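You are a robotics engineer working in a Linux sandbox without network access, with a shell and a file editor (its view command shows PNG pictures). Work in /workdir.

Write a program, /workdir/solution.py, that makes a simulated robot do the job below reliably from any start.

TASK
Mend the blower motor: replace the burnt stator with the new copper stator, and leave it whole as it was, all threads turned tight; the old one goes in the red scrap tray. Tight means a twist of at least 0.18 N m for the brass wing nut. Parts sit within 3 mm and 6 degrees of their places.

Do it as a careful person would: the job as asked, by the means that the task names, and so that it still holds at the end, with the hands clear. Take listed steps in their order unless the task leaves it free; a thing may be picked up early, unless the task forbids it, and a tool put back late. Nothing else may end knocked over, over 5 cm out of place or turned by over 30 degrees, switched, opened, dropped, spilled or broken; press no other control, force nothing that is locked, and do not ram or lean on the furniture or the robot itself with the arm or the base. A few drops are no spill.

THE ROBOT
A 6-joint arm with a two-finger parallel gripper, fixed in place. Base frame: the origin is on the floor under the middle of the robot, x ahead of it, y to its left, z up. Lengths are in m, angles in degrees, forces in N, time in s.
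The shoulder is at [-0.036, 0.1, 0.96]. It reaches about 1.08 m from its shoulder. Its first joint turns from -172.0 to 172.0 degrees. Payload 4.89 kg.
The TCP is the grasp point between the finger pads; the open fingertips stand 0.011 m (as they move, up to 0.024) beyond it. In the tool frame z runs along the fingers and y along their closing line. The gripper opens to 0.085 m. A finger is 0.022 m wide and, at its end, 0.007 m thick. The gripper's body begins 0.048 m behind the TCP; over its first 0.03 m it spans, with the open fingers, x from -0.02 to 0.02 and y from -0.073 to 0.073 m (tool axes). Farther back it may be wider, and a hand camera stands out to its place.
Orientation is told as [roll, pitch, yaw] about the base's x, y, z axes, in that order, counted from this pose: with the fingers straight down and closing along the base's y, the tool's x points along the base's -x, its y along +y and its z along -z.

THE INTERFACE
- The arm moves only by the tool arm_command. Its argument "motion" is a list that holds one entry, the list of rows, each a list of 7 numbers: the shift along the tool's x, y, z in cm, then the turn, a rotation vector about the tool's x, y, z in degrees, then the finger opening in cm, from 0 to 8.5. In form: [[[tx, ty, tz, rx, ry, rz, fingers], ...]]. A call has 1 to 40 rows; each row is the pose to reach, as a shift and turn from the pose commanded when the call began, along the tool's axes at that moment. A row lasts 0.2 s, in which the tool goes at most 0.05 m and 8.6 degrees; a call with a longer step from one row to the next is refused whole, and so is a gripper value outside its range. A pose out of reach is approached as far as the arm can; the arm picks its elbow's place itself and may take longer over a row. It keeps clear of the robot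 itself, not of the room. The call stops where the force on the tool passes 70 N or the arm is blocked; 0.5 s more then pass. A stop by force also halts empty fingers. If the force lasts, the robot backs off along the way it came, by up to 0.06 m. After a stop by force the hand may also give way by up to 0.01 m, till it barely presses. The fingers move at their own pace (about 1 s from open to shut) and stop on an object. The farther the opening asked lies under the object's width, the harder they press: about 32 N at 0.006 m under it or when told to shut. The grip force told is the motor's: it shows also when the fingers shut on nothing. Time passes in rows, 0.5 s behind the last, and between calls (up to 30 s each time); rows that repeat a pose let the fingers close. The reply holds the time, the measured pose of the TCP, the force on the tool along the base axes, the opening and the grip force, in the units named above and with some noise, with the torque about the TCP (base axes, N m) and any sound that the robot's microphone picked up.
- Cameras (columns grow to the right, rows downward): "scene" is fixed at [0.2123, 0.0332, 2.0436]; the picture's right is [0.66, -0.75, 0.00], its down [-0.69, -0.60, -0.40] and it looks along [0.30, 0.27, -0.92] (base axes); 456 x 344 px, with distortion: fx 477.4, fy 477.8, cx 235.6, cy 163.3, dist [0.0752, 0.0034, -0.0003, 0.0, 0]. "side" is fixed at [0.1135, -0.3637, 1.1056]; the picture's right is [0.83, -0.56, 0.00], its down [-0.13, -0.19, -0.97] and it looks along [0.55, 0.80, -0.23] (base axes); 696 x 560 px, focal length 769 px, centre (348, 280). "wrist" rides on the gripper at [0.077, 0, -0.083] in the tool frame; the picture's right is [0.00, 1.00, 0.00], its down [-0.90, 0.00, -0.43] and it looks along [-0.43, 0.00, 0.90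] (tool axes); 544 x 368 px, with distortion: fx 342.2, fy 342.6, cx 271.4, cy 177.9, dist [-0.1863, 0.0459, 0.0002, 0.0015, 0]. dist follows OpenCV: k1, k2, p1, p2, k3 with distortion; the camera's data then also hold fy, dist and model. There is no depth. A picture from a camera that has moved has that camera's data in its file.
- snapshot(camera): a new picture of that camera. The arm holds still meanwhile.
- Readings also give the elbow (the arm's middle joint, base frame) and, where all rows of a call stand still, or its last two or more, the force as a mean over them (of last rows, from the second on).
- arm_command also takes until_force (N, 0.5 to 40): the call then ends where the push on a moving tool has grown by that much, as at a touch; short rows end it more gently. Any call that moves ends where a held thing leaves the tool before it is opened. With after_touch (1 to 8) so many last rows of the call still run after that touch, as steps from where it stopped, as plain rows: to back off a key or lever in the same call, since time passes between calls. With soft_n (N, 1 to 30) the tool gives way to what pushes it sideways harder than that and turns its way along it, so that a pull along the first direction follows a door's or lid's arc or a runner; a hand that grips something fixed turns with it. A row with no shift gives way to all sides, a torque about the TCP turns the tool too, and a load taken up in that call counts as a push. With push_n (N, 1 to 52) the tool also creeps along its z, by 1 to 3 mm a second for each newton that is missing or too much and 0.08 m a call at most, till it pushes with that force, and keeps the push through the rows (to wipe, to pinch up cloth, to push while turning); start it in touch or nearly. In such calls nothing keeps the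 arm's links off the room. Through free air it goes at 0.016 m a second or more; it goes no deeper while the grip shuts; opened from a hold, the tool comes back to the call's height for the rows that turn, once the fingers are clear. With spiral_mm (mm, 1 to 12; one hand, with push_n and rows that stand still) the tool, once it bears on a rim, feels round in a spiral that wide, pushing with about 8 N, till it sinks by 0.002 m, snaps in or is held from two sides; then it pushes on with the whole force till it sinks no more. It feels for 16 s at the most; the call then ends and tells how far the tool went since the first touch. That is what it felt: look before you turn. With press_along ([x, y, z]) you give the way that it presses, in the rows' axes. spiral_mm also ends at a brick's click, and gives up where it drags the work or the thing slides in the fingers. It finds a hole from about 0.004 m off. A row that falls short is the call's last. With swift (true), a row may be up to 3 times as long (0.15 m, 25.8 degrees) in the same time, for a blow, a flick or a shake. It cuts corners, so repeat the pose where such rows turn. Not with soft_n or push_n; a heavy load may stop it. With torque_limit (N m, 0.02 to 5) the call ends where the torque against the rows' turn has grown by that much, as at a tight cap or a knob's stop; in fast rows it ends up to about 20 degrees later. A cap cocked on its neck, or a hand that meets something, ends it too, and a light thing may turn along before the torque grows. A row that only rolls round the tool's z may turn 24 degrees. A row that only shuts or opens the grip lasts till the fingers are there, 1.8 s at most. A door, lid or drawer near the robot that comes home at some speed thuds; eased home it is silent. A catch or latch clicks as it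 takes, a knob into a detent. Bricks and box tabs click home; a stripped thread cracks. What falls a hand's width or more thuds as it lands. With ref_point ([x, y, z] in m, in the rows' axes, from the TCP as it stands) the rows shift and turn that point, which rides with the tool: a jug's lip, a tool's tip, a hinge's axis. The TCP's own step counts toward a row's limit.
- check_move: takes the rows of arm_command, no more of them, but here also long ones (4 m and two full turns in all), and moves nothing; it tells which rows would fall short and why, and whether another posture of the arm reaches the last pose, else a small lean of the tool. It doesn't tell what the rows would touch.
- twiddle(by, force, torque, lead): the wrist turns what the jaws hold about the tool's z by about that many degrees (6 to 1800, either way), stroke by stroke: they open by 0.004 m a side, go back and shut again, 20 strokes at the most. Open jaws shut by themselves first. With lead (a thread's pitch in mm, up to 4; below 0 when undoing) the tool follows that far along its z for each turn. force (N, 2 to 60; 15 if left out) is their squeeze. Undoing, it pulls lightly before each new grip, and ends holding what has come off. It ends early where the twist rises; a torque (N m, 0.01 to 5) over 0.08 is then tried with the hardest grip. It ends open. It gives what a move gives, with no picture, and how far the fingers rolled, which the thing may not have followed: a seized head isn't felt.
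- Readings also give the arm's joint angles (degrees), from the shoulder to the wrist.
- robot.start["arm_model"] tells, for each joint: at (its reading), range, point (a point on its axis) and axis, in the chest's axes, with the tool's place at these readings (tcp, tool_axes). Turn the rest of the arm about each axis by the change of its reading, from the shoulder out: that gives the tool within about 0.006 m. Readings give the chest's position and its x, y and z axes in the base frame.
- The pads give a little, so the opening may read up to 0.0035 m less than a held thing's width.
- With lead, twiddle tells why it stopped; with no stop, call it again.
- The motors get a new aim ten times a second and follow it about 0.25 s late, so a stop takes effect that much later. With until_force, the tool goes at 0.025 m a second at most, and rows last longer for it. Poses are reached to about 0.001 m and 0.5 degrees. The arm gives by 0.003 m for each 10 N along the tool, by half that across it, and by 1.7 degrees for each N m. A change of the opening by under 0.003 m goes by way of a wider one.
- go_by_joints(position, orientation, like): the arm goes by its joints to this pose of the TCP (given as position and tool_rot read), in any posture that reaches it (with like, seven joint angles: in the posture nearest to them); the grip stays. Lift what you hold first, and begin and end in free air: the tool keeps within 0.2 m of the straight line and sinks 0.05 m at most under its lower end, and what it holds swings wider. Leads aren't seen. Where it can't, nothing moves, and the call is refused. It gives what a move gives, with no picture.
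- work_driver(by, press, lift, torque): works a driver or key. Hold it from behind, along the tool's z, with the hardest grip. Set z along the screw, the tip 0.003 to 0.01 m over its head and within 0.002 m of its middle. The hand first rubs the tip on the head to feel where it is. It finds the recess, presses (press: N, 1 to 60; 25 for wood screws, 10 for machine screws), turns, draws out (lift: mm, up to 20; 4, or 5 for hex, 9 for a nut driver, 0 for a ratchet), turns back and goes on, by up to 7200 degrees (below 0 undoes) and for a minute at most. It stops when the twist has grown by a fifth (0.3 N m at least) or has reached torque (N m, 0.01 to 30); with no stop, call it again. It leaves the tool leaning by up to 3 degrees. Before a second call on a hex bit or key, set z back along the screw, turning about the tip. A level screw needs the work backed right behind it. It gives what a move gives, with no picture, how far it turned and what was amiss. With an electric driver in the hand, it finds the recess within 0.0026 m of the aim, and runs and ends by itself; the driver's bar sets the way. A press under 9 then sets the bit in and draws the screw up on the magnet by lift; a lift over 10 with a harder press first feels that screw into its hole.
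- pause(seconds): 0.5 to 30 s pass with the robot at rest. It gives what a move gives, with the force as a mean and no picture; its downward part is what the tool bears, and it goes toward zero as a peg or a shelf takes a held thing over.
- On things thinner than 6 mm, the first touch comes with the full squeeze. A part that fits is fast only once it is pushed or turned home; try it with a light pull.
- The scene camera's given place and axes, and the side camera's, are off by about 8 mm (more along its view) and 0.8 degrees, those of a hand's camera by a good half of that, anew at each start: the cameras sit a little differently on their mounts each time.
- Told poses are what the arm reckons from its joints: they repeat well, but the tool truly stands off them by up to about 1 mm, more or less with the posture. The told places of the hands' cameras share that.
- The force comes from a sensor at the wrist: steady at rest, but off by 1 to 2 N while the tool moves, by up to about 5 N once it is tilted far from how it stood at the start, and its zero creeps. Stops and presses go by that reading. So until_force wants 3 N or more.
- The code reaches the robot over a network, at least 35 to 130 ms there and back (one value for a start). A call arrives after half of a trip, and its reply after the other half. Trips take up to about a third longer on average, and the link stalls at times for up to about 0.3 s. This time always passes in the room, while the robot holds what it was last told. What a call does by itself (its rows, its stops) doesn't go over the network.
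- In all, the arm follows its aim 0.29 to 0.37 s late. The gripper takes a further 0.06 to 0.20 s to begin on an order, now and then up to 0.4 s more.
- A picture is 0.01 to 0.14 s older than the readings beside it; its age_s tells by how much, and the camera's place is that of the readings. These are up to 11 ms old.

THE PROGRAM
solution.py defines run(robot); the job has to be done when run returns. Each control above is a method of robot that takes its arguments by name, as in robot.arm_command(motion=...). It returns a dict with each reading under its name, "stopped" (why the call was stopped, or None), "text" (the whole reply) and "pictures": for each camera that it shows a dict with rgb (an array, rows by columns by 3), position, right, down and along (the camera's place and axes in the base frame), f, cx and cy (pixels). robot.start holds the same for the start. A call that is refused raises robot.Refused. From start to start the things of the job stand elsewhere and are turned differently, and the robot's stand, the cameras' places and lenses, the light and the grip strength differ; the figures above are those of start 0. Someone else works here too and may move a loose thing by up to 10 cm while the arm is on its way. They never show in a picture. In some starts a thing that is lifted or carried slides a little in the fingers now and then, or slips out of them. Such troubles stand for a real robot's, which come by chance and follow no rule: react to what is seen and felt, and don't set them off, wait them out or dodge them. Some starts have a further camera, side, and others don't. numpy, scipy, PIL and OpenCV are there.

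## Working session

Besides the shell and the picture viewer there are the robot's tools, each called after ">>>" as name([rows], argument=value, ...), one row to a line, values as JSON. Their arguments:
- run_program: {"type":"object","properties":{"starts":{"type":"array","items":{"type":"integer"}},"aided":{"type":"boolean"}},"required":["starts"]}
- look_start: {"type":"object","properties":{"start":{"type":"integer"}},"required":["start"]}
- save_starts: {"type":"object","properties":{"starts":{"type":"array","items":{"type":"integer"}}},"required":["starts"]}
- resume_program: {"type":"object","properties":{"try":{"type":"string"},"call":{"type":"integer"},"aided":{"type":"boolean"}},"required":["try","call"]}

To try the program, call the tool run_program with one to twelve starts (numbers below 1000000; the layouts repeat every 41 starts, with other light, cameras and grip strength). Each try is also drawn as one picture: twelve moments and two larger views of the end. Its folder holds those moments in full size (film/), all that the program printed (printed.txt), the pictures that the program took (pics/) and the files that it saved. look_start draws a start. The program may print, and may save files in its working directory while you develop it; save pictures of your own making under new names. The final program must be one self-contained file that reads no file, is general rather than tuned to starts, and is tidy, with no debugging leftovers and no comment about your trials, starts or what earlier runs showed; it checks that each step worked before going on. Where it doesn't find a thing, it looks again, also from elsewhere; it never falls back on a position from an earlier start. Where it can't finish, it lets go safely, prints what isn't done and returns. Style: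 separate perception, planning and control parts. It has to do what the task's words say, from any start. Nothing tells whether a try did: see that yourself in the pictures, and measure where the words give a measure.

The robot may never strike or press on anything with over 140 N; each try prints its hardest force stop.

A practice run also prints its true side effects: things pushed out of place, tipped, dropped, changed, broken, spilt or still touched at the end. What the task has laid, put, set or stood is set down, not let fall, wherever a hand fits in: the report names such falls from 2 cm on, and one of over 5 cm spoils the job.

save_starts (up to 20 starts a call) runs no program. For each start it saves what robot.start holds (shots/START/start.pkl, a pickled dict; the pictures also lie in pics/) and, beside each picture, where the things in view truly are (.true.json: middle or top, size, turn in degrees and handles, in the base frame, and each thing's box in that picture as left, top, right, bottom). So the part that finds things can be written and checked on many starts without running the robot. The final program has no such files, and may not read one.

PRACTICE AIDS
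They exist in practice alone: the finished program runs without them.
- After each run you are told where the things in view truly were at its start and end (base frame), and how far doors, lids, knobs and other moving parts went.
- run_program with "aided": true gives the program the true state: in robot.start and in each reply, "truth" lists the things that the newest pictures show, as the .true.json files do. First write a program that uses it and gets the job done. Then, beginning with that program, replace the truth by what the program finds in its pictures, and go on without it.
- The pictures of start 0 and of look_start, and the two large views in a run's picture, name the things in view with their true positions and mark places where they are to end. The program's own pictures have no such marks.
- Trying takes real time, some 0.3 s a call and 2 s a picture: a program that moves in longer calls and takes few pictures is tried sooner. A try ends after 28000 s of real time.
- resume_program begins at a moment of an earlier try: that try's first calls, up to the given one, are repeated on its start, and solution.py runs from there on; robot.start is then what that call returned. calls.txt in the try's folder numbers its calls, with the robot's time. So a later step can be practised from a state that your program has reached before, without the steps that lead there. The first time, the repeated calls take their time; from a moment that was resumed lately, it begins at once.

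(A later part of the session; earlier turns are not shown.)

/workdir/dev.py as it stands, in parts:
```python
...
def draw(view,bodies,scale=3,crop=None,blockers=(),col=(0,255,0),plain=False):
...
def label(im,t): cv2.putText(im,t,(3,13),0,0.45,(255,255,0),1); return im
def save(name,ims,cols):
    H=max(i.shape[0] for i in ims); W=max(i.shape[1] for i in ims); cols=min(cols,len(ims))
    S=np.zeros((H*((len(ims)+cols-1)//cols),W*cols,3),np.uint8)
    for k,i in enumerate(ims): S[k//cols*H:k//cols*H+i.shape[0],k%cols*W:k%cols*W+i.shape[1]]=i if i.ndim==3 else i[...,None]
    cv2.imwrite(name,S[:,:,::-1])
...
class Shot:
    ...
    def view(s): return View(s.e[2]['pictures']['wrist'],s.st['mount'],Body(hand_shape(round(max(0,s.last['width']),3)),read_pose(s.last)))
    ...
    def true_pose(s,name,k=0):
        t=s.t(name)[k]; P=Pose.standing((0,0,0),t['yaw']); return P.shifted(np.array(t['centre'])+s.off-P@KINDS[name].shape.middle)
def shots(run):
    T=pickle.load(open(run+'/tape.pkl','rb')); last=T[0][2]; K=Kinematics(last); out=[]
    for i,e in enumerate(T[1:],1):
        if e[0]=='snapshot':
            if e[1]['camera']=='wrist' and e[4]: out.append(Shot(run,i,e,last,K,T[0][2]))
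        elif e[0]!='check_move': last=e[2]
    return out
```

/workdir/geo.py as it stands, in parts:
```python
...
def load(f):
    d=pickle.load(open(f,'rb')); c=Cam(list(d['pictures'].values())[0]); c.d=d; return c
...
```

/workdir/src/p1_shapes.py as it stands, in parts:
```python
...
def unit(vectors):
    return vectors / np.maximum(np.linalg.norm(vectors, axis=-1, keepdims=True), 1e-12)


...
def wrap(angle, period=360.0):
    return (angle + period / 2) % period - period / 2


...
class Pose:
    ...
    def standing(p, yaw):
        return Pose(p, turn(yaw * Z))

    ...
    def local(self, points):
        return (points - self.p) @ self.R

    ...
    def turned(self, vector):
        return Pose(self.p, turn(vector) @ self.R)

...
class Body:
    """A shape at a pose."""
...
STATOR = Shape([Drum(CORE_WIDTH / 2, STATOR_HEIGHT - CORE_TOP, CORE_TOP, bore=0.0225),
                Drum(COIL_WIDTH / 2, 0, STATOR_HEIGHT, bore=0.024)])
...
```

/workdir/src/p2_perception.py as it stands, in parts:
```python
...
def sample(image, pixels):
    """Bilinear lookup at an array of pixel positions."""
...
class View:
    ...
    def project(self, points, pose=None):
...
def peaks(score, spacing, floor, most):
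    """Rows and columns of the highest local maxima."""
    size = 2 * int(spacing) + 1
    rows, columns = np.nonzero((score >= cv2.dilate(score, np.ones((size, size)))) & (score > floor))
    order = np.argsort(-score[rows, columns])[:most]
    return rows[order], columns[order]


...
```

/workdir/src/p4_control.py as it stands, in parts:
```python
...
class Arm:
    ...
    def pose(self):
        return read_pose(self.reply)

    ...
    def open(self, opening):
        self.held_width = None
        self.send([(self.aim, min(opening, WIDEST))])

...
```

```bash
cd /workdir && cat t14.py t11.py; ls runs; ls runs/016_start*/ | head -50; grep -v '^  ' runs/019_start0/log.txt | head -80
```

```text
exec(open('dev.py').read())
ims=[]
for run,ids in (('runs/019_start5',None),):
    for s in shots(run):
        if s.t('new stator') and 148<s.i<166:
            print(s.id,s.tag); v=s.view(); b=Body(STATOR,s.true_pose('new stator'))
            if 'pick' in s.tag or 'load' in s.tag: ims+=[draw(v,[b],2,140,plain=True),draw(v,[b],2,140)]
save('v/a.png',ims[::2]+ims[1::2],3)
exec(open('dev.py').read())
K=Kinematics(pickle.load(open('shots/0/start.pkl','rb')))
ims=[]
for run in sorted(glob.glob('runs/018_*')+glob.glob('runs/017_*')):
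    M,off,S=tape(run); W=Workplace(K,M); i,tag,vf,tr=S[0]; v=vf(); B=[]
    T0={t['name']:t for t in pickle.load(open(run+'/tape.pkl','rb'))[0][2]['truth']}
    for name,tn,key in (('new stator','new copper stator','centre'),('tray','motor scrap','top')):
        t0=time.time(); F=find(v,KINDS[name],W,W.others(name)); dt=time.time()-t0
        t=T0[tn]
        print(run[9:],name,'%.1fs'%dt,[((f.pose.p-t[key]-off)[:2].round(4).tolist(),round(f.pose.tilt),round(f.overlap,2),round(f.edges,2)) for f in F[:3]])
        if F: B.append(Body(KINDS[name].shape,F[0].pose))
    ims.append(draw(v,B,1))
save('v/a.png',ims,3)
002_start1
004_start0
005_start0
006_start0
007_start0
008_start0
009_start0
010_start0
011_start0
012_start0
013_start0
014_start10
014_start13
014_start17
014_start2
014_start5
014_start8
015_start10
016_start10
016_start13
016_start17
016_start19
016_start2
016_start22
016_start25
016_start5
017_start0
017_start5
017_start8
018_start1
018_start12
018_start20
018_start24
018_start3
018_start7
019_start0
019_start5
020_start0
021_start0
022_start0
023_start0
runs/016_start10/:
calls.txt
film
film.png
h1.pkl
h2.pkl
h3.pkl
h4.pkl
h5.pkl
h6.pkl
h7.pkl
log.txt
o.pkl
pics
printed.txt
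s0.pkl
s1.pkl
s2.pkl
s3.pkl
s4.pkl
s5.pkl
s6.pkl
s7.pkl
sc.pkl
solution.py

runs/016_start13/:
calls.txt
film
film.png
h1.pkl
h2.pkl
h3.pkl
h4.pkl
h5.pkl
h6.pkl
h7.pkl
log.txt
o.pkl
pics
printed.txt
s0.pkl
s1.pkl
s2.pkl
s3.pkl
s4.pkl
s5.pkl
s6.pkl
s7.pkl
sc.pkl
CAL 6 [-0.5166 -0.0248 -0.3058] -0.012243455360135158 0 [-0.0038 -0.0045  0.0023 -0.4144  0.3475  0.2384]
FIND tray ov 0.94 ed 0.41 err [ 1.5 -1.7 -0.3] tilt 0/0 dyaw 0.9;
FIND new stator ov 0.52 ed 0.71 err [-2.8 -0.7 -0.4] tilt 0/0 dyaw -6.0; ov 0.42 ed 0.45 err [-8.4  3.4  9.4] tilt 13/0 dyaw -5.9;
STEP take_nut_off right nut call 15
HUB -0.07
CAL 6 [-0.5213 -0.0283 -0.3735] -0.015617148738556352 0 [-0.0038 -0.0045  0.0023 -0.4165  0.3479  0.2412]
STUD [ 0.49 -0.2  11.69]
STEP take_nut_off left nut call 62
HUB 0.00
STUD [ 0.39 -0.14 11.69]
STEP take_shield_off end shield call 109
JUDGE end shield ov 0.68 ed 0.74 err [-0.6  0.3 -0.3] tilt 0/0 dyaw -0.1
LOAD end shield [-0.38  0.19  0.02] [-0.   0.   0.3]
STEP scrap old stator call 121
FIND tray ov 0.96 ed 0.44 err [ 1.4 -0.3 -0.4] tilt 0/0 dyaw -0.4;
FIND tray ov 0.96 ed 0.46 err [ 1.8 -0.4 -0.4] tilt 0/0 dyaw -0.5;
STEP fit_stator new stator call 136
FIND new stator ov 0.61 ed 0.53 err [-1.8 -0.6 -0.5] tilt 0/0 dyaw -6.0; ov 0.50 ed 0.35 err [-6.6  3.2  8.4] tilt 17/0 dyaw 9.0;
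FIND new stator ov 0.68 ed 0.39 err [-1.1 -0.3 -0.5] tilt 0/0 dyaw -6.0; ov 0.51 ed 0.33 err [-6.   1.7  8.2] tilt 18/0 dyaw 9.0;
JUDGE new stator ov 0.66 ed 0.40 err [-1.   0.4 -0.6] tilt 0/0 dyaw -6.0
JUDGE new stator ov 0.66 ed 0.38 err [-1.5  0.3 -0.6] tilt 0/0 dyaw -6.0
UPSET the part slipped out of the fingers
FIND new stator ov 0.63 ed 0.43 err [ 0.5 -1.  -4.4] tilt 0/9 dyaw -15.0; ov 0.62 ed 0.46 err [-0.5 -0.1  0.9] tilt 11/9 dyaw -14.8;
FIND new stator ov 0.69 ed 0.45 err [ 0.9 -0.5 -4.3] tilt 0/9 dyaw -15.0; ov 0.70 ed 0.52 err [ 0.2  1.  -1.9] tilt 11/9 dyaw -14.7;
JUDGE new stator ov 0.65 ed 0.34 err [ 0.9 -0.6 -4.3] tilt 0/9 dyaw -15.0
JUDGE new stator ov 0.62 ed 0.28 err [ 1.2 -0.3 -4.3] tilt 0/9 dyaw -15.0
JUDGE new stator ov 0.61 ed 0.28 err [ 1.2  0.4 -4.9] tilt 0/9 dyaw -14.2
LOAD new stator [-0.66  0.01 -0.07] [ 0.  0. -0.]
SPIRAL 21.6 0.0, -170.0] the tool went since the first touch: [-0.0015, -0.0002, 0.0] chest position: [0.0001, 0.0, 0.96] chest axes: [[1.0, 0.0002, -0.0001], [-0.0002, 1.0, 0.0], [0.0001, 0.0, 1.0]] stopped in row 3: it sank and bears again, or is held from two sides; the commanded pose is now the measured one
STEP fit_shield end shield call 169
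FIND end shield ov 0.88 ed 0.89 err [-0.7 -0.1 -0.9] tilt 0/0 dyaw -0.2; ov 0.77 ed 0.57 err [ 290.3 -101.    11. ] tilt 165/0 dyaw -15.0;
FIND end shield ov 0.88 ed 0.88 err [-0.9 -0.1 -1. ] tilt 0/0 dyaw -0.2; ov 0.78 ed 0.45 err [-5.7 -3.   1. ] tilt 166/0 dyaw 14.5;
JUDGE end shield ov 0.85 ed 0.77 err [-1.1 -0.2 -1. ] tilt 0/0 dyaw -0.2
JUDGE end shield ov 0.79 ed 0.77 err [-1.  -0.1 -1. ] tilt 0/0 dyaw -0.2
JUDGE end shield ov 0.67 ed 0.68 err [-0.3 -0.3 -0.5] tilt 0/0 dyaw -0.3
LOAD end shield [-0.17  0.25  0.14] [-0.   0.1 -0. ]
SPIRAL 16.5  tool's z of: [180.0, -160.0] the tool went since the first touch: [0.0, 0.0002, -0.0164] chest position: [-0.0, 0.0, 0.96] chest axes: [[1.0, 0.0, 0.0], [0.0, 1.0, 0.0], [0.0, 0.0, 1.0]] stopped in row 3: it sank and bears again, or is held from two sides; the commanded pose is now the measured one
SPIRAL 1.7 f: [180.0, -160.0] the tool went since the first touch: [-0.0009, 0.0009, -0.0017] chest position: [-0.0, 0.0, 0.96] chest axes: [[1.0, 0.0001, 0.0], [-0.0001, 1.0, 0.0], [0.0, 0.0, 1.0]] stopped in row 3: it sank and bears again, or is held from two sides; the commanded pose is now the measured one
SPIRAL 0.8 f: [180.0, -160.0] the tool went since the first touch: [0.0015, -0.0012, -0.0008] chest position: [-0.0, 0.0, 0.96] chest axes: [[1.0, -0.0001, 0.0], [0.0001, 1.0, 0.0], [0.0, 0.0, 1.0]] stopped in row 3: it sank and bears again, or is held from two sides; the commanded pose is now the measured one
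STEP fit_nut right nut call 192
FIND left nut ov 0.83 ed 0.70 err [-0.3 -0.2  0.1] tilt 0/0 dyaw -0.7; ov 0.65 ed 0.42 err [ 2.  -0.7 -2.9] tilt 122/0 dyaw 4.3;
FIND left nut ov 0.90 ed 0.72 err [-0.3  0.2  0.1] tilt 0/0 dyaw -0.5; ov 0.69 ed 0.32 err [ 1.8 -0.  -3.3] tilt 122/0 dyaw 6.8;
JUDGE left nut ov 0.76 ed 0.78 err [-0.5  0.1  0.1] tilt 0/0 dyaw -0.3
JUDGE left nut ov 0.88 ed 0.79 err [-0.3 -0.   0.1] tilt 0/0 dyaw -0.1
UPSET the part slipped out of the fingers
FIND left nut ov 0.83 ed 0.71 err [-0.7  0.   0.1] tilt 0/0 dyaw -1.2; ov 0.64 ed 0.44 err [ 2.  -1.  -2.7] tilt 121/0 dyaw -0.3;
FIND left nut ov 0.89 ed 0.69 err [-0.9  0.   0.1] tilt 0/0 dyaw -0.7; ov 0.69 ed 0.35 err [ 1.1 -0.5 -2.9] tilt 122/0 dyaw 5.9;
JUDGE left nut ov 0.76 ed 0.79 err [-0.9  0.5  0.1] tilt 0/0 dyaw -0.5
JUDGE left nut ov 0.87 ed 0.77 err [-0.9  0.   0.1] tilt 0/0 dyaw 0.0
HUB 4.80
TWIST 0.003
TWIST -0.040
TWIST 0.043
TWIST 0.073
TWIST 0.043
TWIST 0.053
TWIST 0.063
TWIST -0.013
TWIST -0.033
TWIST 0.077
TWIST 0.087
TWIST 0.090
TWIST 0.107
TWIST 0.143
TWIST 0.090
TWIST 0.120
TWIST 0.103
TWIST 0.150
TWIST 0.150
TWIST 0.160
TWIST 0.153
TWIST 0.203
TWIST -0.010
TWIST -0.157
TWIST 0.217
TWIST 0.207
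TWIST 0.203
TWIST 0.200
TWIST 0.197
TWIST 0.183
```

```bash
cd /workdir && cat > t15.py <<'E'
exec(open('dev.py').read())
ims=[]
for run in ('runs/019_start5','runs/019_start0'):
    for s in shots(run):
        if s.t('new stator') and ('pick' in s.tag or 'locate' in s.tag or 'load' in s.tag):
            t=s.t('new stator')[0]
            v=s.view(); b=Body(STATOR,s.true_pose('new stator'))
            if np.linalg.norm(v.pose.p-b.middle)<0.23 and abs(v.project(b.middle)-v.centre).max()<120:
                print(s.id,s.tag,t.get('tilt'),t['size'],round(np.linalg.norm(v.pose.p-b.middle),3))
                if len(ims)<4 and not t.get('tilt'): ims.append(label(draw(v,[b],3,125,plain=True),s.id))
save('v/a.png',ims,2)
E
python3 t15.py
```

```text
019s5:152 fetch.locate.look_at 0 [0.073, 0.073, 0.038] 0.201
019s5:154 fetch.pick.confirm 0 [0.073, 0.073, 0.038] 0.146
019s5:157 fetch.pick.confirm 0 [0.073, 0.073, 0.038] 0.124
019s5:162 fit_stator.lower_over_shaft.look_at_load 0 [0.073, 0.073, 0.038] 0.123
019s5:180 fit_shield.lower_over_shaft.look_at_load 0 [0.073, 0.073, 0.038] 0.221
019s0:140 fetch.locate.look_at 0 [0.073, 0.073, 0.038] 0.204
019s0:142 fetch.pick.confirm 0 [0.073, 0.073, 0.038] 0.15
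019s0:145 fetch.pick.confirm 0 [0.073, 0.073, 0.038] 0.128
019s0:153 fetch.locate.look_at 9 [0.073, 0.073, 0.038] 0.199
019s0:155 fetch.pick.confirm 9 [0.073, 0.073, 0.038] 0.146
019s0:158 fetch.pick.confirm 9 [0.073, 0.073, 0.038] 0.124
019s0:163 fit_stator.lower_over_shaft.look_at_load 9 [0.073, 0.073, 0.038] 0.123
019s0:183 fit_shield.lower_over_shaft.look_at_load 0 [0.073, 0.073, 0.038] 0.225
```

View /workdir/v/a.png

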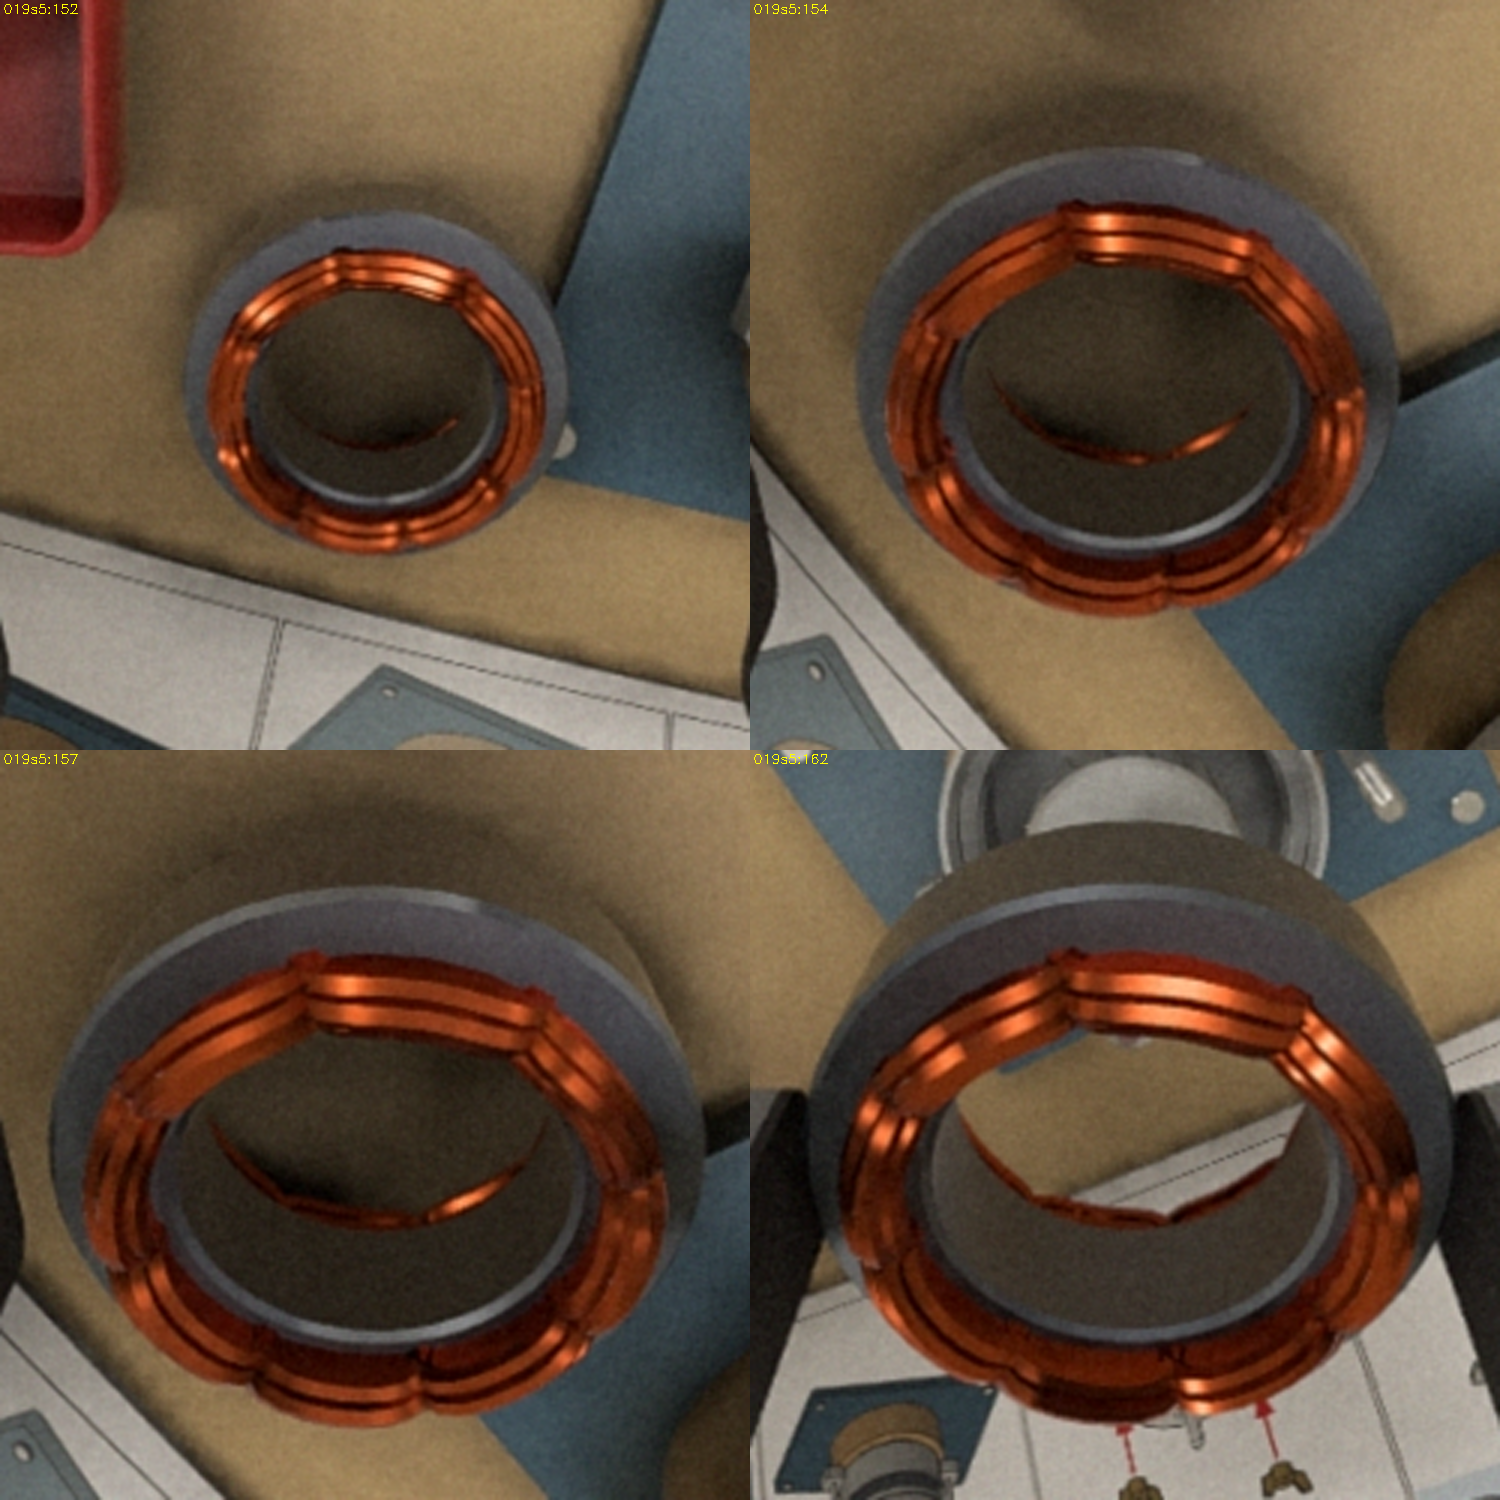

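```bash
cd /workdir && cat > t16.py <<'E'
exec(open('dev.py').read())
rs=np.arange(0.018,0.040,0.0002); zs=np.arange(0.0,0.042,0.0002)
H=np.zeros((2,len(zs),len(rs))); N=0
for run in ('runs/019_start5','runs/019_start0'):
    for s in shots(run):
        if s.t('new stator') and ('pick' in s.tag or 'locate' in s.tag) and not s.t('new stator')[0].get('tilt'):
            v=s.view(); P=s.true_pose('new stator')
            if np.linalg.norm(v.pose.p-P.p)>0.25 or abs(v.project(P.p)-v.centre).max()>130: continue
            print(s.id); N+=1
            a=np.radians(np.arange(0,360,4.)); e=np.c_[np.cos(a),np.sin(a),0*a]; t=np.c_[-np.sin(a),np.cos(a),0*a]
            near=(e@P.local(v.pose.p))>0
            for i,z in enumerate(zs):
                pts=rs[:,None,None]*e+z*Z
                px=v.project(P@pts); al=unit(v.project(P@(pts+0.0003*t))-px); n=np.stack([-al[...,1],al[...,0]],-1)
                A=sample(v.contrast,px+n*0.5); B=sample(v.contrast,px-n*0.5)
                g=np.linalg.norm(A-B,axis=-1)/(A[...,0]+30); g=g**2/(g**2+0.07**2)
                H[0,i]+=g[:,near].mean(1); H[1,i]+=g[:,~near].mean(1)
H/=N
ims=[]
for h in (H[0],H[1],H.mean(0)):
    im=cv2.applyColorMap(np.uint8(np.clip(h[::-1]/0.85,0,1)*255),cv2.COLORMAP_TURBO)[:,:,::-1]
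    im=cv2.resize(im,None,fx=4,fy=4,interpolation=cv2.INTER_NEAREST)
    for r in range(20,40,2): x=int((r/1000-rs[0])/0.0002*4)+2; cv2.line(im,(x,0),(x,im.shape[0]),(255,255,255),1); cv2.putText(im,str(r),(x,im.shape[0]-3),0,0.4,(255,255,255))
    for z in range(2,42,2): y=im.shape[0]-2-int(z/1000/0.0002*4); cv2.line(im,(0,y),(8,y),(255,255,255),1); cv2.putText(im,str(z),(8,y+4),0,0.4,(255,255,255))
    ims.append(im)
save('v/a.png',ims,3)
h=np.float32(H.mean(0)); r,c=peaks(h,4,0.25,15)
for a,b in zip(r,c): print('r %.4f z %.4f %.2f near %.2f far %.2f'%(rs[b],zs[a],h[a,b],H[0,a,b],H[1,a,b]))
E
python3 t16.py
```

```text
019s5:152
019s5:154
019s5:157
019s0:140
019s0:142
019s0:145
r 0.0242 z 0.0344 0.83 near 0.86 far 0.80
r 0.0310 z 0.0346 0.83 near 0.85 far 0.81
r 0.0236 z 0.0312 0.79 near 0.75 far 0.83
r 0.0304 z 0.0304 0.73 near 0.82 far 0.63
r 0.0282 z 0.0246 0.72 near 0.68 far 0.77
r 0.0250 z 0.0366 0.72 near 0.77 far 0.66
r 0.0220 z 0.0280 0.69 near 0.65 far 0.72
r 0.0366 z 0.0282 0.63 near 0.53 far 0.72
r 0.0220 z 0.0104 0.62 near 0.60 far 0.64
r 0.0268 z 0.0390 0.61 near 0.58 far 0.65
r 0.0282 z 0.0338 0.61 near 0.55 far 0.67
r 0.0272 z 0.0356 0.59 near 0.49 far 0.68
r 0.0214 z 0.0076 0.57 near 0.58 far 0.56
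r 0.0180 z 0.0152 0.51 near 0.49 far 0.54
r 0.0332 z 0.0180 0.49 near 0.31 far 0.68
```

View /workdir/v/a.png

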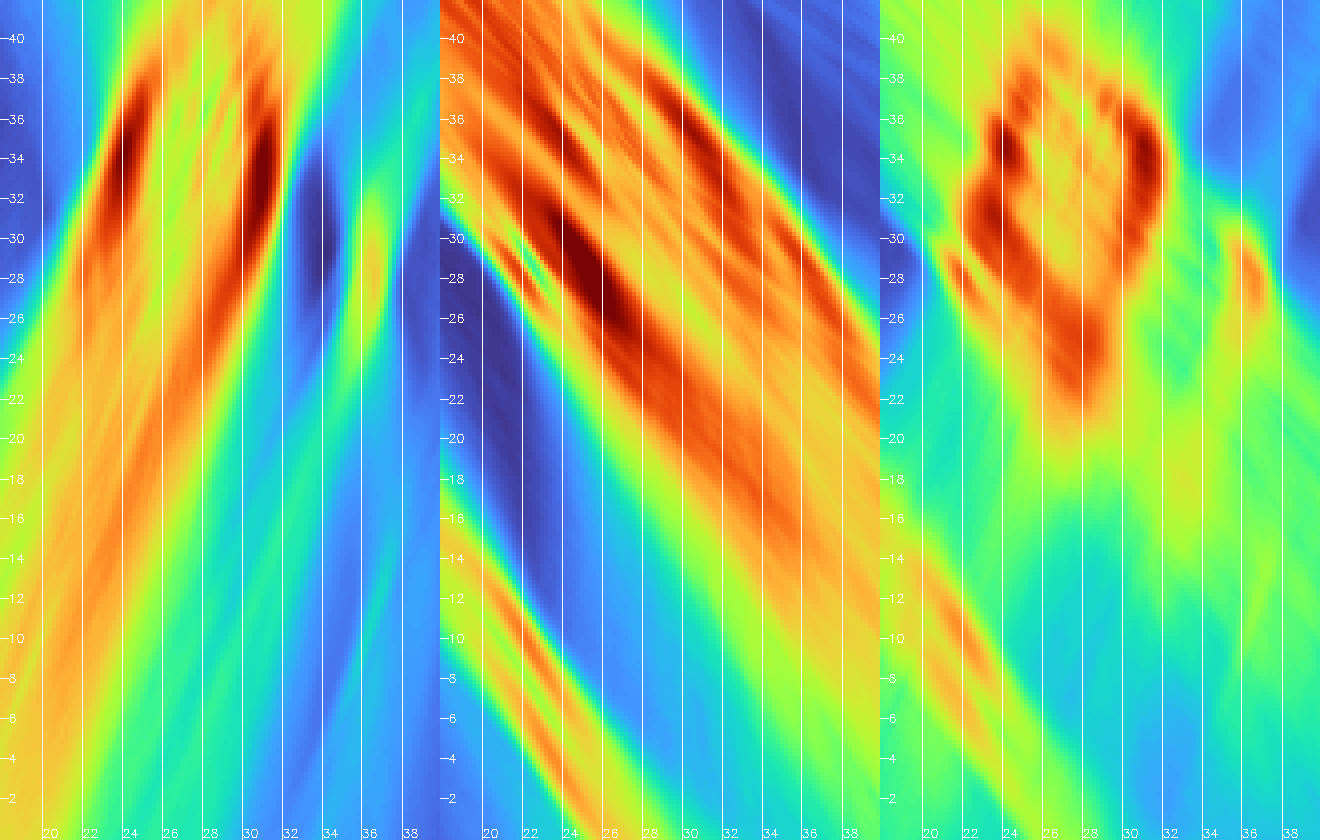

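```bash
cd /workdir && ls shots | tr '\n' ' '; cat > t17.py <<'E'
exec(open('dev.py').read())
import json
for k in range(30):
    fs=glob.glob(f'shots/{k}/pics/*.true.json')
    if not fs: continue
    T={}
    for f in fs:
        d=json.load(open(f)); d=d if isinstance(d,list) else d.get('things',d)
        for t in d: T[t['name']]=t
    if k==0: print(json.dumps(list(T.values()))[:2500])
    sh=[t for n,t in T.items() if 'shield' in n][0]; M=Pose.standing([*sh['centre'][:2],.735],sh['yaw'])
    if M.R[:,1]@M.p<0: M=M.turned(180*Z)
    def rel(t): return (M.local(np.array(t.get('centre',t.get('top'))))[:2].round(3),round(wrap(t['yaw']-M.yaw),1))
    print(k,M.p[:2].round(3),round(M.yaw),[ (n[:6],*rel(t)) for n,t in T.items() if 'stator' in n or 'scrap' in n])
E
python3 t17.py
```

```text
0 1 10 11 12 13 14 15 16 17 18 19 2 20 21 22 23 24 25 26 27 28 29 3 4 5 6 7 8 9 [{"name": "new copper stator", "centre": [0.73, 0.301, 0.754], "size": [0.073, 0.073, 0.038], "yaw": -39.0, "tilt": 0, "foot_top_z": [0.735, 0.773], "box": [259, 147, 284, 172]}, {"name": "motor rotor", "centre": [0.68, 0.43, 0.818], "size": [0.043, 0.043, 0.102], "yaw": -90.0, "tilt": 0, "foot_top_z": [0.767, 0.869]}, {"name": "motor end shield", "centre": [0.68, 0.43, 0.821], "size": [0.114, 0.081, 0.039], "yaw": -90.0, "tilt": 0, "foot_top_z": [0.802, 0.841], "box": [211, 121, 244, 150]}, {"name": "brass wing nut", "centre": [0.68, 0.383, 0.837], "size": [0.03, 0.013, 0.017], "yaw": -90.0, "tilt": 0, "foot_top_z": [0.829, 0.846], "box": [236, 137, 245, 146]}, {"name": "burnt stator", "centre": [0.68, 0.43, 0.797], "size": [0.073, 0.073, 0.038], "yaw": -90.0, "tilt": 0, "foot_top_z": [0.778, 0.816]}, {"name": "motor scrap", "top": [0.59, 0.155, 0.739], "size": [0.119, 0.119], "yaw": -94.0}]
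0 [0.68 0.43] -90 [('new co', array([0.129, 0.05 ]), 51.0), ('burnt ', array([0., 0.]), 0.0), ('motor ', array([ 0.275, -0.09 ]), -4.0)]
1 [0.672 0.502] -45 [('new co', array([0.12 , 0.039]), -9.0), ('burnt ', array([0., 0.]), 0.0), ('motor ', array([ 0.199, -0.114]), -14.0), ('red sc', array([ 0.199, -0.114]), -14.0)]
2 [0.68 0.53] -90 [('new co', array([ 0.155, -0.084]), -64.0), ('burnt ', array([0., 0.]), 0.0), ('motor ', array([ 0.291, -0.008]), 1.0), ('red sc', array([ 0.291, -0.008]), 1.0)]
3 [0.73 0.48] -90 [('new co', array([0.114, 0.041]), 25.0), ('burnt ', array([0., 0.]), 0.0), ('motor ', array([ 0.275, -0.035]), -27.0)]
4 [0.68 0.48] -90 [('new co', array([0.133, 0.063]), -55.0), ('burnt ', array([0., 0.]), 0.0), ('motor ', array([ 0.284, -0.057]), 2.0), ('red sc', array([ 0.284, -0.057]), 2.0)]
5 [ 0.38 -0.73] -180 [('new co', array([0.112, 0.041]), 4.0), ('burnt ', array([0., 0.]), 0.0), ('motor ', array([ 0.24 , -0.022]), 11.0)]
6 [0.78 0.48] -90 [('new co', array([0.143, 0.066]), -84.0), ('burnt ', array([0., 0.]), 0.0), ('motor ', array([ 0.256, -0.081]), 16.0), ('red sc', array([ 0.256, -0.081]), 16.0)]
7 [0.83 0.08] -90 [('new co', array([0.12 , 0.072]), -164.0), ('burnt ', array([0., 0.]), 0.0), ('motor ', array([ 0.261, -0.079]), 11.0), ('red sc', array([ 0.261, -0.079]), 11.0)]
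8 [0.68 0.63] -90 [('new co', array([ 0.113, -0.042]), -63.0), ('burnt ', array([0., 0.]), 0.0), ('motor ', array([ 0.285, -0.075]), 1.0)]
9 [0.68 0.48] -90 [('new co', array([0.007, 0.096]), -19.0), ('burnt ', array([0., 0.]), 0.0), ('motor ', array([ 0.292, -0.071]), 6.0), ('red sc', array([ 0.292, -0.071]), 6.0)]
10 [0.68 0.58] -90 [('new co', array([0.121, 0.028]), -78.0), ('burnt ', array([0., 0.]), 0.0), ('motor ', array([ 0.243, -0.103]), 9.0)]
11 [0.68 0.63] -90 [('new co', array([0.107, 0.081]), -68.0), ('burnt ', array([0., 0.]), 0.0), ('motor ', array([0.284, 0.059]), -94.0)]
12 [0.68 0.48] -90 [('new co', array([ 0.111, -0.082]), -105.0), ('burnt ', array([0., 0.]), 0.0), ('motor ', array([0.29 , 0.015]), 9.0)]
13 [0.78 0.43] -90 [('new co', array([0.134, 0.079]), -177.0), ('burnt ', array([0., 0.]), 0.0), ('motor ', array([ 0.19 , -0.117]), 15.0)]
14 [0.73 0.58] -90 [('new co', array([ 0.142, -0.073]), 36.0), ('burnt ', array([0., 0.]), 0.0), ('motor ', array([0.286, 0.008]), 6.0)]
15 [ 0.714 -0.318] -135 [('new co', array([-0.029,  0.091]), -78.0), ('burnt ', array([0., 0.]), 0.0), ('motor ', array([0.251, 0.015]), -23.0), ('red sc', array([0.251, 0.015]), -23.0)]
16 [ 0.644 -0.318] -135 [('new co', array([0.001, 0.095]), 91.0), ('burnt ', array([0., 0.]), 0.0), ('motor ', array([ 0.196, -0.067]), -122.0)]
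17 [0.68 0.43] -90 [('new co', array([ 0.137, -0.077]), -148.0), ('burnt ', array([0., 0.]), 0.0), ('motor ', array([0.176, 0.057]), -7.0)]
18 [0.68 0.58] -90 [('new co', array([0.127, 0.007]), -19.0), ('burnt ', array([0., 0.]), 0.0), ('motor ', array([ 0.271, -0.08 ]), -11.0)]
19 [0.68 0.48] -90 [('new co', array([ 0.133, -0.017]), 123.0), ('burnt ', array([0., 0.]), 0.0), ('motor ', array([ 0.282, -0.051]), -11.0), ('red sc', array([ 0.282, -0.051]), -11.0)]
20 [0.78 0.48] -90 [('new co', array([ 0.075, -0.134]), -61.0), ('burnt ', array([0., 0.]), 0.0), ('motor ', array([0.185, 0.025]), 116.0)]
21 [0.73 0.58] -90 [('new co', array([0.136, 0.018]), -148.0), ('burnt ', array([0., 0.]), 0.0), ('motor ', array([ 0.291, -0.009]), 5.0), ('red sc', array([ 0.291, -0.009]), 5.0)]
22 [0.73 0.48] -90 [('new co', array([ 0.137, -0.035]), -26.0), ('burnt ', array([0., 0.]), 0.0), ('motor ', array([ 0.293, -0.01 ]), 5.0)]
23 [0.68 0.53] -90 [('new co', array([0.148, 0.04 ]), 19.0), ('burnt ', array([0., 0.]), 0.0), ('motor ', array([0.287, 0.019]), 13.0), ('red sc', array([0.287, 0.019]), 13.0)]
24 [0.73 0.53] -90 [('new co', array([0.132, 0.071]), -4.0), ('burnt ', array([0., 0.]), 0.0), ('motor ', array([ 0.154, -0.069]), -26.0), ('red sc', array([ 0.154, -0.069]), -26.0)]
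25 [0.68 0.58] -90 [('new co', array([0.128, 0.058]), -49.0), ('burnt ', array([0., 0.]), 0.0), ('motor ', array([ 0.273, -0.099]), -25.0), ('red sc', array([ 0.273, -0.099]), -25.0)]
26 [0.73 0.58] -90 [('new co', array([ 0.125, -0.057]), 155.0), ('burnt ', array([0., 0.]), 0.0), ('motor ', array([ 0.28 , -0.004]), 19.0)]
27 [0.68 0.58] -90 [('new co', array([ 0.123, -0.035]), 159.0), ('burnt ', array([0., 0.]), 0.0), ('motor ', array([ 0.297, -0.063]), 2.0), ('red sc', array([ 0.297, -0.063]), 2.0)]
28 [ 0.29 -0.53] -135 [('new co', array([ 0.174, -0.099]), 150.0), ('burnt ', array([0., 0.]), 0.0), ('motor ', array([0.251, 0.05 ]), -100.0)]
29 [0.73 0.53] -90 [('new co', array([0.138, 0.034]), -166.0), ('burnt ', array([0., 0.]), 0.0), ('motor ', array([0.276, 0.001]), 3.0), ('red sc', array([0.276, 0.001]), 3.0)]
```

```bash
cd /workdir && cat exC.py exD.py; for r in 021 022 023; do echo == $r; grep -v '^  ' runs/${r}_start0/log.txt | cut -c1-900 | head -40; done
```

```text
def body(robot):
    arm=Arm(robot); tips=arm.pose@(fingertip(0.0032)*Z); Spy.tag='x'; arm.look(np.zeros(6))
    def nut(): return min(truth('nut'),key=lambda t:apart(np.array(t['centre']),tips))
    log(truth('shield'),truth('rotor'),truth('copper'),truth('nut')); robot.snapshot(camera='side')
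    zoff=0.0004 if tips[1]<0 else -0.0004
    T=NutTurner(arm,[*tips[:2],0.829+zoff],lean_and_yaw(arm.pose)[1]); T.yaw=T.ahead+wrap(lean_and_yaw(arm.pose)[1]-T.ahead)
    T.height=max(0.0113,tips[2]-T.stud[2]+0.001); total=0
    for k in range(2):
        T.wind_back(-1)
        for j in range(30):
            T.height=max(T.height,0.0114)
            if k<0 and j%3: continue
            by=18 if k<0 else 6
            arm.send(T.sweep(-by,0,6)[:-1]); total+=by; n=nut()
            log('TQ',total,arm.reply['torque'],arm.reply['wrist_force'],arm.width,n['centre'][2],n['yaw'],n['tilt'],[(t['centre'],t['tilt']) for t in truth('shield')],arm.reply.get('sound'))
            if arm.reply['torque'][2]>0.75 or arm.reply.get('sound'): break
        else: continue
        break
    for j in range(3): log('rest',arm.twist(1))
    T.withdraw()
run=harness(body)


def probe(arm,tag,zs):
    base=arm.aim; out=[]
    for z in zs:
        arm.send([(base.raised(z/1000),arm.opening)]*2); f=arm.force()
        out.append('%.1f:%.2f/%.1f%s'%(z,(arm.pose.p[2]-base.p[2])*1000,f[2],arm.reply.get('sound') or ''))
    log('PROBE',tag,*out); arm.send([(base,arm.opening)]*2)
def body(robot):
    arm=Arm(robot); K=arm.kinematics; arm.look(np.zeros(6)); M=Pose.standing([0.6798,0.4298,0.7346],-90)
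    up=[0,0.3,0.6,1,1.5,2,3,4]; down=[3,2,1,0.5,0,-0.5,-1,-2,-3,-5,-7,-9,-3,0,0.5,1,1.5,2,3,4]
    g=tips_at(M@np.array([0,0,SHIELD_SEAT+SHIELD_FACE+0.002]),0,BOSS_WIDTH)
    arm.move(Pose([*arm.aim.p[:2],0.93],arm.aim.R),g.raised(0.07),g,opening=0.045); log('zero',arm.force()); arm.open(0.015)
    probe(arm,'shield first',up+down); Spy.tag='x'
    arm.move(g.raised(0.075),pace=0.01); p=hand_pose([0.55,0.50,g.p[2]-0.067],0); arm.move(p.raised(0.142),p.raised(0.01)); arm.feel(p.raised(-0.002),pace=0.002); arm.open(0.045); p=arm.aim
    s=tips_at(M@np.array([0,0,STATOR_SEAT+CORE_TOP+0.001]),0,COIL_WIDTH)
    arm.move(p.raised(0.14),s.raised(0.1),opening=0.078); arm.move(s,pace=0.01); log('zero',arm.force()); arm.open(0.054)
    probe(arm,'stator first',up+down[:9]+down[13:])
    arm.open(0.078); arm.move(s.raised(0.1),p.raised(0.14),p.raised(0.02)); arm.move(p,opening=0.045); arm.open(0.015)
    arm.move(p.raised(0.142),g.raised(0.075)); arm.feel(g.raised(0.003),pace=0.003); arm.move(g); log('zero',arm.force())
    probe(arm,'shield again',down)
    arm.open(0.045); arm.move(g.raised(0.07)); arm.look(np.zeros(6)); log(truth(''))
run=harness(body)
== 021
[{'name': 'motor end shield', 'centre': [0.68, 0.429, 0.822], 'size': [0.114, 0.081, 0.039], 'yaw': -90.0, 'tilt': 1, 'foot_top_z': [0.801, 0.843]}] [{'name': 'motor rotor', 'centre': [0.68, 0.429, 0.818], 'size': [0.043, 0.043, 0.102], 'yaw': -88.0, 'tilt': 1, 'foot_top_z': [0.767, 0.869]}, {'name': 'rotor block', 'centre': [0.765, 0.595, 0.747], 'size': [0.068, 0.068, 0.024], 'yaw': -90.0, 'tilt': 0, 'foot_top_z': [0.735, 0.759]}] [{'name': 'new copper stator', 'centre': [0.68, 0.43, 0.797], 'size': [0.073, 0.073, 0.038], 'yaw': 14.0, 'tilt': 0, 'foot_top_z': [0.778, 0.816]}] [{'name': 'brass wing nut', 'centre': [0.68, 0.477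, 0.839], 'size': [0.03, 0.013, 0.017], 'yaw': 88.0, 'tilt': 0, 'foot_top_z': [0.831, 0.848]}, {'name': 'brass wing nut', 'centre': [0.68, 0.383, 0.837], 'size': [0.03, 0.013, 0.017], 'yaw': 112.0, 'tilt': 0, 'foot_top_z': [0.829, 0.846]}]
TQ 18 [0.02, 0.09, 0.1] [0.9, -0.7, 0.4] 0.0032 0.839 70.0 0 [([0.68, 0.429, 0.822], 1)] None
TQ 36 [0.0, -0.05, 0.09] [-0.1, -0.4, 0.4] 0.0032 0.839 52.0 0 [([0.68, 0.429, 0.822], 1)] None
TQ 54 [0.13, 0.15, 0.11] [0.7, -1.4, -0.1] 0.0032 0.839 34.0 0 [([0.681, 0.429, 0.822], 1)] None
TQ 72 [0.07, 0.03, 0.03] [0.4, -1.5, 0.3] 0.0032 0.839 16.0 0 [([0.681, 0.429, 0.822], 1)] None
TQ 90 [0.02, 0.06, 0.04] [-0.1, -0.7, 0.6] 0.0032 0.839 -2.0 0 [([0.681, 0.429, 0.822], 1)] None
TQ 108 [0.04, 0.16, 0.04] [0.7, -0.5, -0.1] 0.0032 0.839 -20.0 0 [([0.681, 0.429, 0.822], 1)] None
TQ 126 [-0.12, -0.03, 0.04] [0.4, -0.9, 0.3] 0.0032 0.839 -38.0 0 [([0.681, 0.429, 0.822], 1)] None
TQ 144 [0.0, 0.13, 0.05] [2.9, -2.5, -0.2] 0.0032 0.839 -56.0 0 [([0.681, 0.429, 0.822], 1)] None
TQ 162 [0.01, 0.18, 0.07] [2.7, -2.3, 0.2] 0.0032 0.839 -74.0 0 [([0.681, 0.429, 0.822], 1)] None
TQ 180 [0.06, 0.08, 0.05] [0.4, -0.8, -0.6] 0.0032 0.839 -92.0 0 [([0.681, 0.429, 0.822], 1)] None
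TQ 198 [0.06, 0.16, 0.07] [1.2, -0.8, 0.0] 0.0032 0.839 -110.0 0 [([0.681, 0.429, 0.822], 1)] None
TQ 216 [0.1, 0.22, 0.04] [1.2, -1.1, 0.5] 0.0032 0.839 -128.0 0 [([0.681, 0.429, 0.822], 1)] None
TQ 234 [0.09, 0.02, 0.03] [-0.2, -1.1, 0.2] 0.0032 0.839 -146.0 0 [([0.681, 0.429, 0.822], 1)] None
TQ 252 [0.09, -0.14, 0.02] [-0.4, -0.5, 0.2] 0.0032 0.839 -164.0 0 [([0.681, 0.429, 0.822], 1)] None
TQ 270 [0.06, 0.05, 0.09] [0.3, -1.1, 0.6] 0.0032 0.839 178.0 0 [([0.681, 0.429, 0.822], 1)] None
TQ 288 [0.07, 0.06, 0.08] [-0.1, -0.6, 0.4] 0.0032 0.839 160.0 0 [([0.681, 0.429, 0.822], 1)] None
TQ 306 [-0.11, 0.03, 0.07] [0.4, 0.3, 0.7] 0.0032 0.839 142.0 0 [([0.681, 0.429, 0.822], 1)] None
TQ 324 [0.07, 0.17, 0.07] [1.1, -0.8, -0.1] 0.0032 0.839 124.0 0 [([0.681, 0.429, 0.822], 1)] None
TQ 342 [-0.1, 0.0, 0.04] [0.6, -0.4, 0.2] 0.0032 0.839 106.0 0 [([0.681, 0.429, 0.822], 1)] None
TQ 360 [0.05, 0.14, 0.07] [0.9, -0.4, 0.6] 0.0032 0.839 88.0 0 [([0.681, 0.429, 0.822], 1)] None
TQ 366 [-0.03, -0.01, 0.03] [0.4, -0.2, 0.0] 0.0032 0.839 82.0 0 [([0.681, 0.429, 0.822], 1)] None
TQ 372 [-0.07, 0.13, 0.04] [1.1, -0.2, 0.0] 0.0032 0.839 76.0 0 [([0.681, 0.429, 0.822], 1)] None
TQ 378 [-0.03, 0.16, 0.04] [1.0, -0.1, -0.1] 0.0032 0.839 70.0 0 [([0.681, 0.429, 0.822], 1)] None
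TQ 384 [0.0, 0.16, 0.05] [1.2, -0.3, -0.2] 0.0032 0.839 64.0 0 [([0.681, 0.429, 0.822], 1)] None
TQ 390 [0.15, 0.08, 0.05] [0.6, -1.3, 0.4] 0.0032 0.839 58.0 0 [([0.681, 0.429, 0.822], 1)] None
TQ 396 [0.0, 0.12, 0.06] [1.1, 0.1, -0.2] 0.0032 0.839 52.0 0 [([0.681, 0.429, 0.822], 1)] None
TQ 402 [-0.05, 0.13, 0.06] [0.8, -0.1, -0.6] 0.0032 0.839 46.0 0 [([0.681, 0.429, 0.822], 1)] None
TQ 408 [-0.05, 0.13, 0.03] [1.1, -0.1, -0.5] 0.0032 0.839 40.0 0 [([0.681, 0.429, 0.822], 1)] None
TQ 414 [0.2, 0.03, 0.08] [-0.1, -1.5, 0.5] 0.0032 0.839 34.0 0 [([0.681, 0.429, 0.822], 1)] None
TQ 420 [0.13, 0.15, 0.06] [1.7, -0.8, 0.3] 0.0032 0.839 28.0 0 [([0.681, 0.429, 0.822], 1)] None
TQ 426 [-0.06, 0.18, 0.05] [1.2, 0.3, 0.3] 0.0032 0.839 22.0 0 [([0.681, 0.429, 0.822], 1)] None
TQ 432 [0.07, 0.15, 0.06] [1.1, -0.7, 0.1] 0.0032 0.839 16.0 0 [([0.681, 0.429, 0.822], 1)] None
TQ 438 [0.03, 0.19, 0.06] [1.0, -0.6, -0.1] 0.0032 0.838 10.0 0 [([0.681, 0.429, 0.822], 1)] None
TQ 444 [0.04, 0.03, 0.03] [0.3, -1.0, 0.2] 0.0032 0.838 4.0 0 [([0.681, 0.429, 0.822], 1)] None
TQ 450 [0.01, 0.0, 0.06] [0.0, -0.7, -3.3] 0.0032 0.838 -2.0 0 [([0.681, 0.429, 0.822], 1)] None
TQ 456 [0.11, 0.18, 0.01] [0.8, -1.2, -3.6] 0.0032 0.838 -8.0 0 [([0.681, 0.429, 0.822], 1)] None
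TQ 462 [0.02, 0.08, 0.06] [-0.1, -0.9, -3.4] 0.0032 0.838 -14.0 0 [([0.681, 0.429, 0.822], 1)] None
TQ 468 [-0.04, 0.03, 0.07] [-0.6, -0.5, -2.9] 0.0032 0.838 -20.0 0 [([0.681, 0.429, 0.822], 1)] None
TQ 474 [0.04, 0.03, 0.07] [-0.4, -1.0, -3.2] 0.0032 0.838 -26.0 0 [([0.681, 0.429, 0.822], 1)] None
== 022
zero [ 0.3  -0.57 -0.24]
PROBE shield first 0.0:-0.24/-0.3 0.3:-0.24/-0.0 0.6:0.16/0.0 1.0:0.16/-0.2 1.5:0.66/-0.5 2.0:1.26/-0.2 3.0:2.26/-1.4 4.0:3.06/-1.4 3.0:2.16/-1.4 2.0:1.76/-0.8 1.0:0.26/-0.7 0.5:-0.14/-1.0 0.0:-0.54/-1.0 -0.5:-0.54/0.0 -1.0:-0.54/2.7 -2.0:-0.54/4.8 -3.0:-0.54/6.8 -5.0:-0.64/10.5 -7.0:-0.64/14.4 -9.0:-1.54/16.4 -3.0:-1.54/4.7 0.0:-0.74/-1.4 0.5:-0.14/-1.4 1.0:-0.14/-1.5 1.5:0.56/-1.4 2.0:1.06/-1.5 3.0:2.06/-1.8 4.0:3.06/-1.3
zero [ -8.48 -12.55  40.87]
PROBE stator first 0.0:0.30/13.8 0.3:0.30/13.8 0.6:0.30/13.7 1.0:0.40/12.0 1.5:0.40/12.0 2.0:0.50/10.4 3.0:0.50/7.9 4.0:0.60/6.2 3.0:0.50/7.5 2.0:0.40/9.7 1.0:0.30/11.9 0.5:0.40/13.6 0.0:0.40/13.7 -0.5:0.40/13.7 -1.0:0.20/15.6 -2.0:0.10/17.1 -3.0:0.00/19.1 0.0:0.30/14.5 0.5:0.30/14.1 1.0:0.40/12.5 1.5:0.40/12.4 2.0:0.50/10.6 3.0:0.70/8.5 4.0:0.80/6.1
zero [ 0.41  3.83 -0.03]
PROBE shield again 3.0:2.76/-2.4 2.0:2.86/-2.2 1.0:2.86/-0.1 0.5:2.26/1.1 0.0:1.86/0.9 -0.5:1.76/0.7 -1.0:1.06/0.8 -2.0:0.66/3.1 -3.0:0.56/3.3 -5.0:-1.74/2.9 -7.0:-1.84/7.0 -9.0:-1.94/11.0 -3.0:-1.74/-0.3 0.0:0.16/-3.0 0.5:1.06/-3.0 1.0:1.26/-2.8 1.5:1.36/-2.7 2.0:2.36/-2.0 3.0:3.46/-2.7 4.0:4.26/-2.2
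[{'name': 'new copper stator', 'centre': [0.73, 0.301, 0.754], 'size': [0.073, 0.073, 0.038], 'yaw': -39.0, 'tilt': 0, 'foot_top_z': [0.735, 0.773]}, {'name': 'motor rotor', 'centre': [0.68, 0.43, 0.818], 'size': [0.043, 0.043, 0.102], 'yaw': -90.0, 'tilt': 0, 'foot_top_z': [0.767, 0.869]}, {'name': 'motor end shield', 'centre': [0.68, 0.429, 0.821], 'size': [0.114, 0.081, 0.039], 'yaw': -89.0, 'tilt': 0, 'foot_top_z': [0.802, 0.841]}, {'name': 'brass wing nut', 'centre': [0.67, 0.572, 0.743], 'size': [0.03, 0.013, 0.017], 'yaw': -120.0, 'tilt': 0, 'foot_top_z': [0.735, 0.752]}, {'name': 'brass wing nut', 'centre': [0.559, 0.382, 0.743], 'size': [0.03, 0.013, 0.017], 'yaw': -90.0, 'tilt': 0, 'foot_top_z': [0.735, 0.752]}, {'name': 'burnt stator', 'centre': [0.68, 0.429, 0.797], 'size': [0.073, 0.073, 0.038], 'yaw': -90.0, 'tilt': 0, 'foot_top_z': [0.778, 0.816]}, {'name': 'motor scrap', 
== 023
[{'name': 'motor end shield', 'centre': [0.575, 0.462, 0.755], 'size': [0.114, 0.081, 0.039], 'yaw': -95.0, 'tilt': 0, 'foot_top_z': [0.735, 0.774]}] [{'name': 'motor rotor', 'centre': [0.68, 0.43, 0.818], 'size': [0.043, 0.043, 0.102], 'yaw': -79.0, 'tilt': 0, 'foot_top_z': [0.767, 0.869]}, {'name': 'rotor block', 'centre': [0.765, 0.595, 0.747], 'size': [0.068, 0.068, 0.024], 'yaw': -90.0, 'tilt': 0, 'foot_top_z': [0.735, 0.759]}] [{'name': 'new copper stator', 'centre': [0.728, 0.311, 0.754], 'size': [0.073, 0.073, 0.038], 'yaw': -36.0, 'tilt': 0, 'foot_top_z': [0.735, 0.773]}] [{'name': 'brass wing nut', 'centre': [0.67, 0.572, 0.743], 'size': [0.03, 0.013, 0.017], 'yaw': -120.0, 'tilt': 0, 'foot_top_z': [0.735, 0.752]}, {'name': 'brass wing nut', 'centre': [0.559, 0.382, 0.743], 'size': [0.03, 0.013, 0.017], 'yaw': -90.0, 'tilt': 0, 'foot_top_z': [0.735, 0.752]}]
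UPSET the fingers missed the nut's wings
Traceback (most recent call last):
<run_path>.Upset: the fingers missed the nut's wings
```

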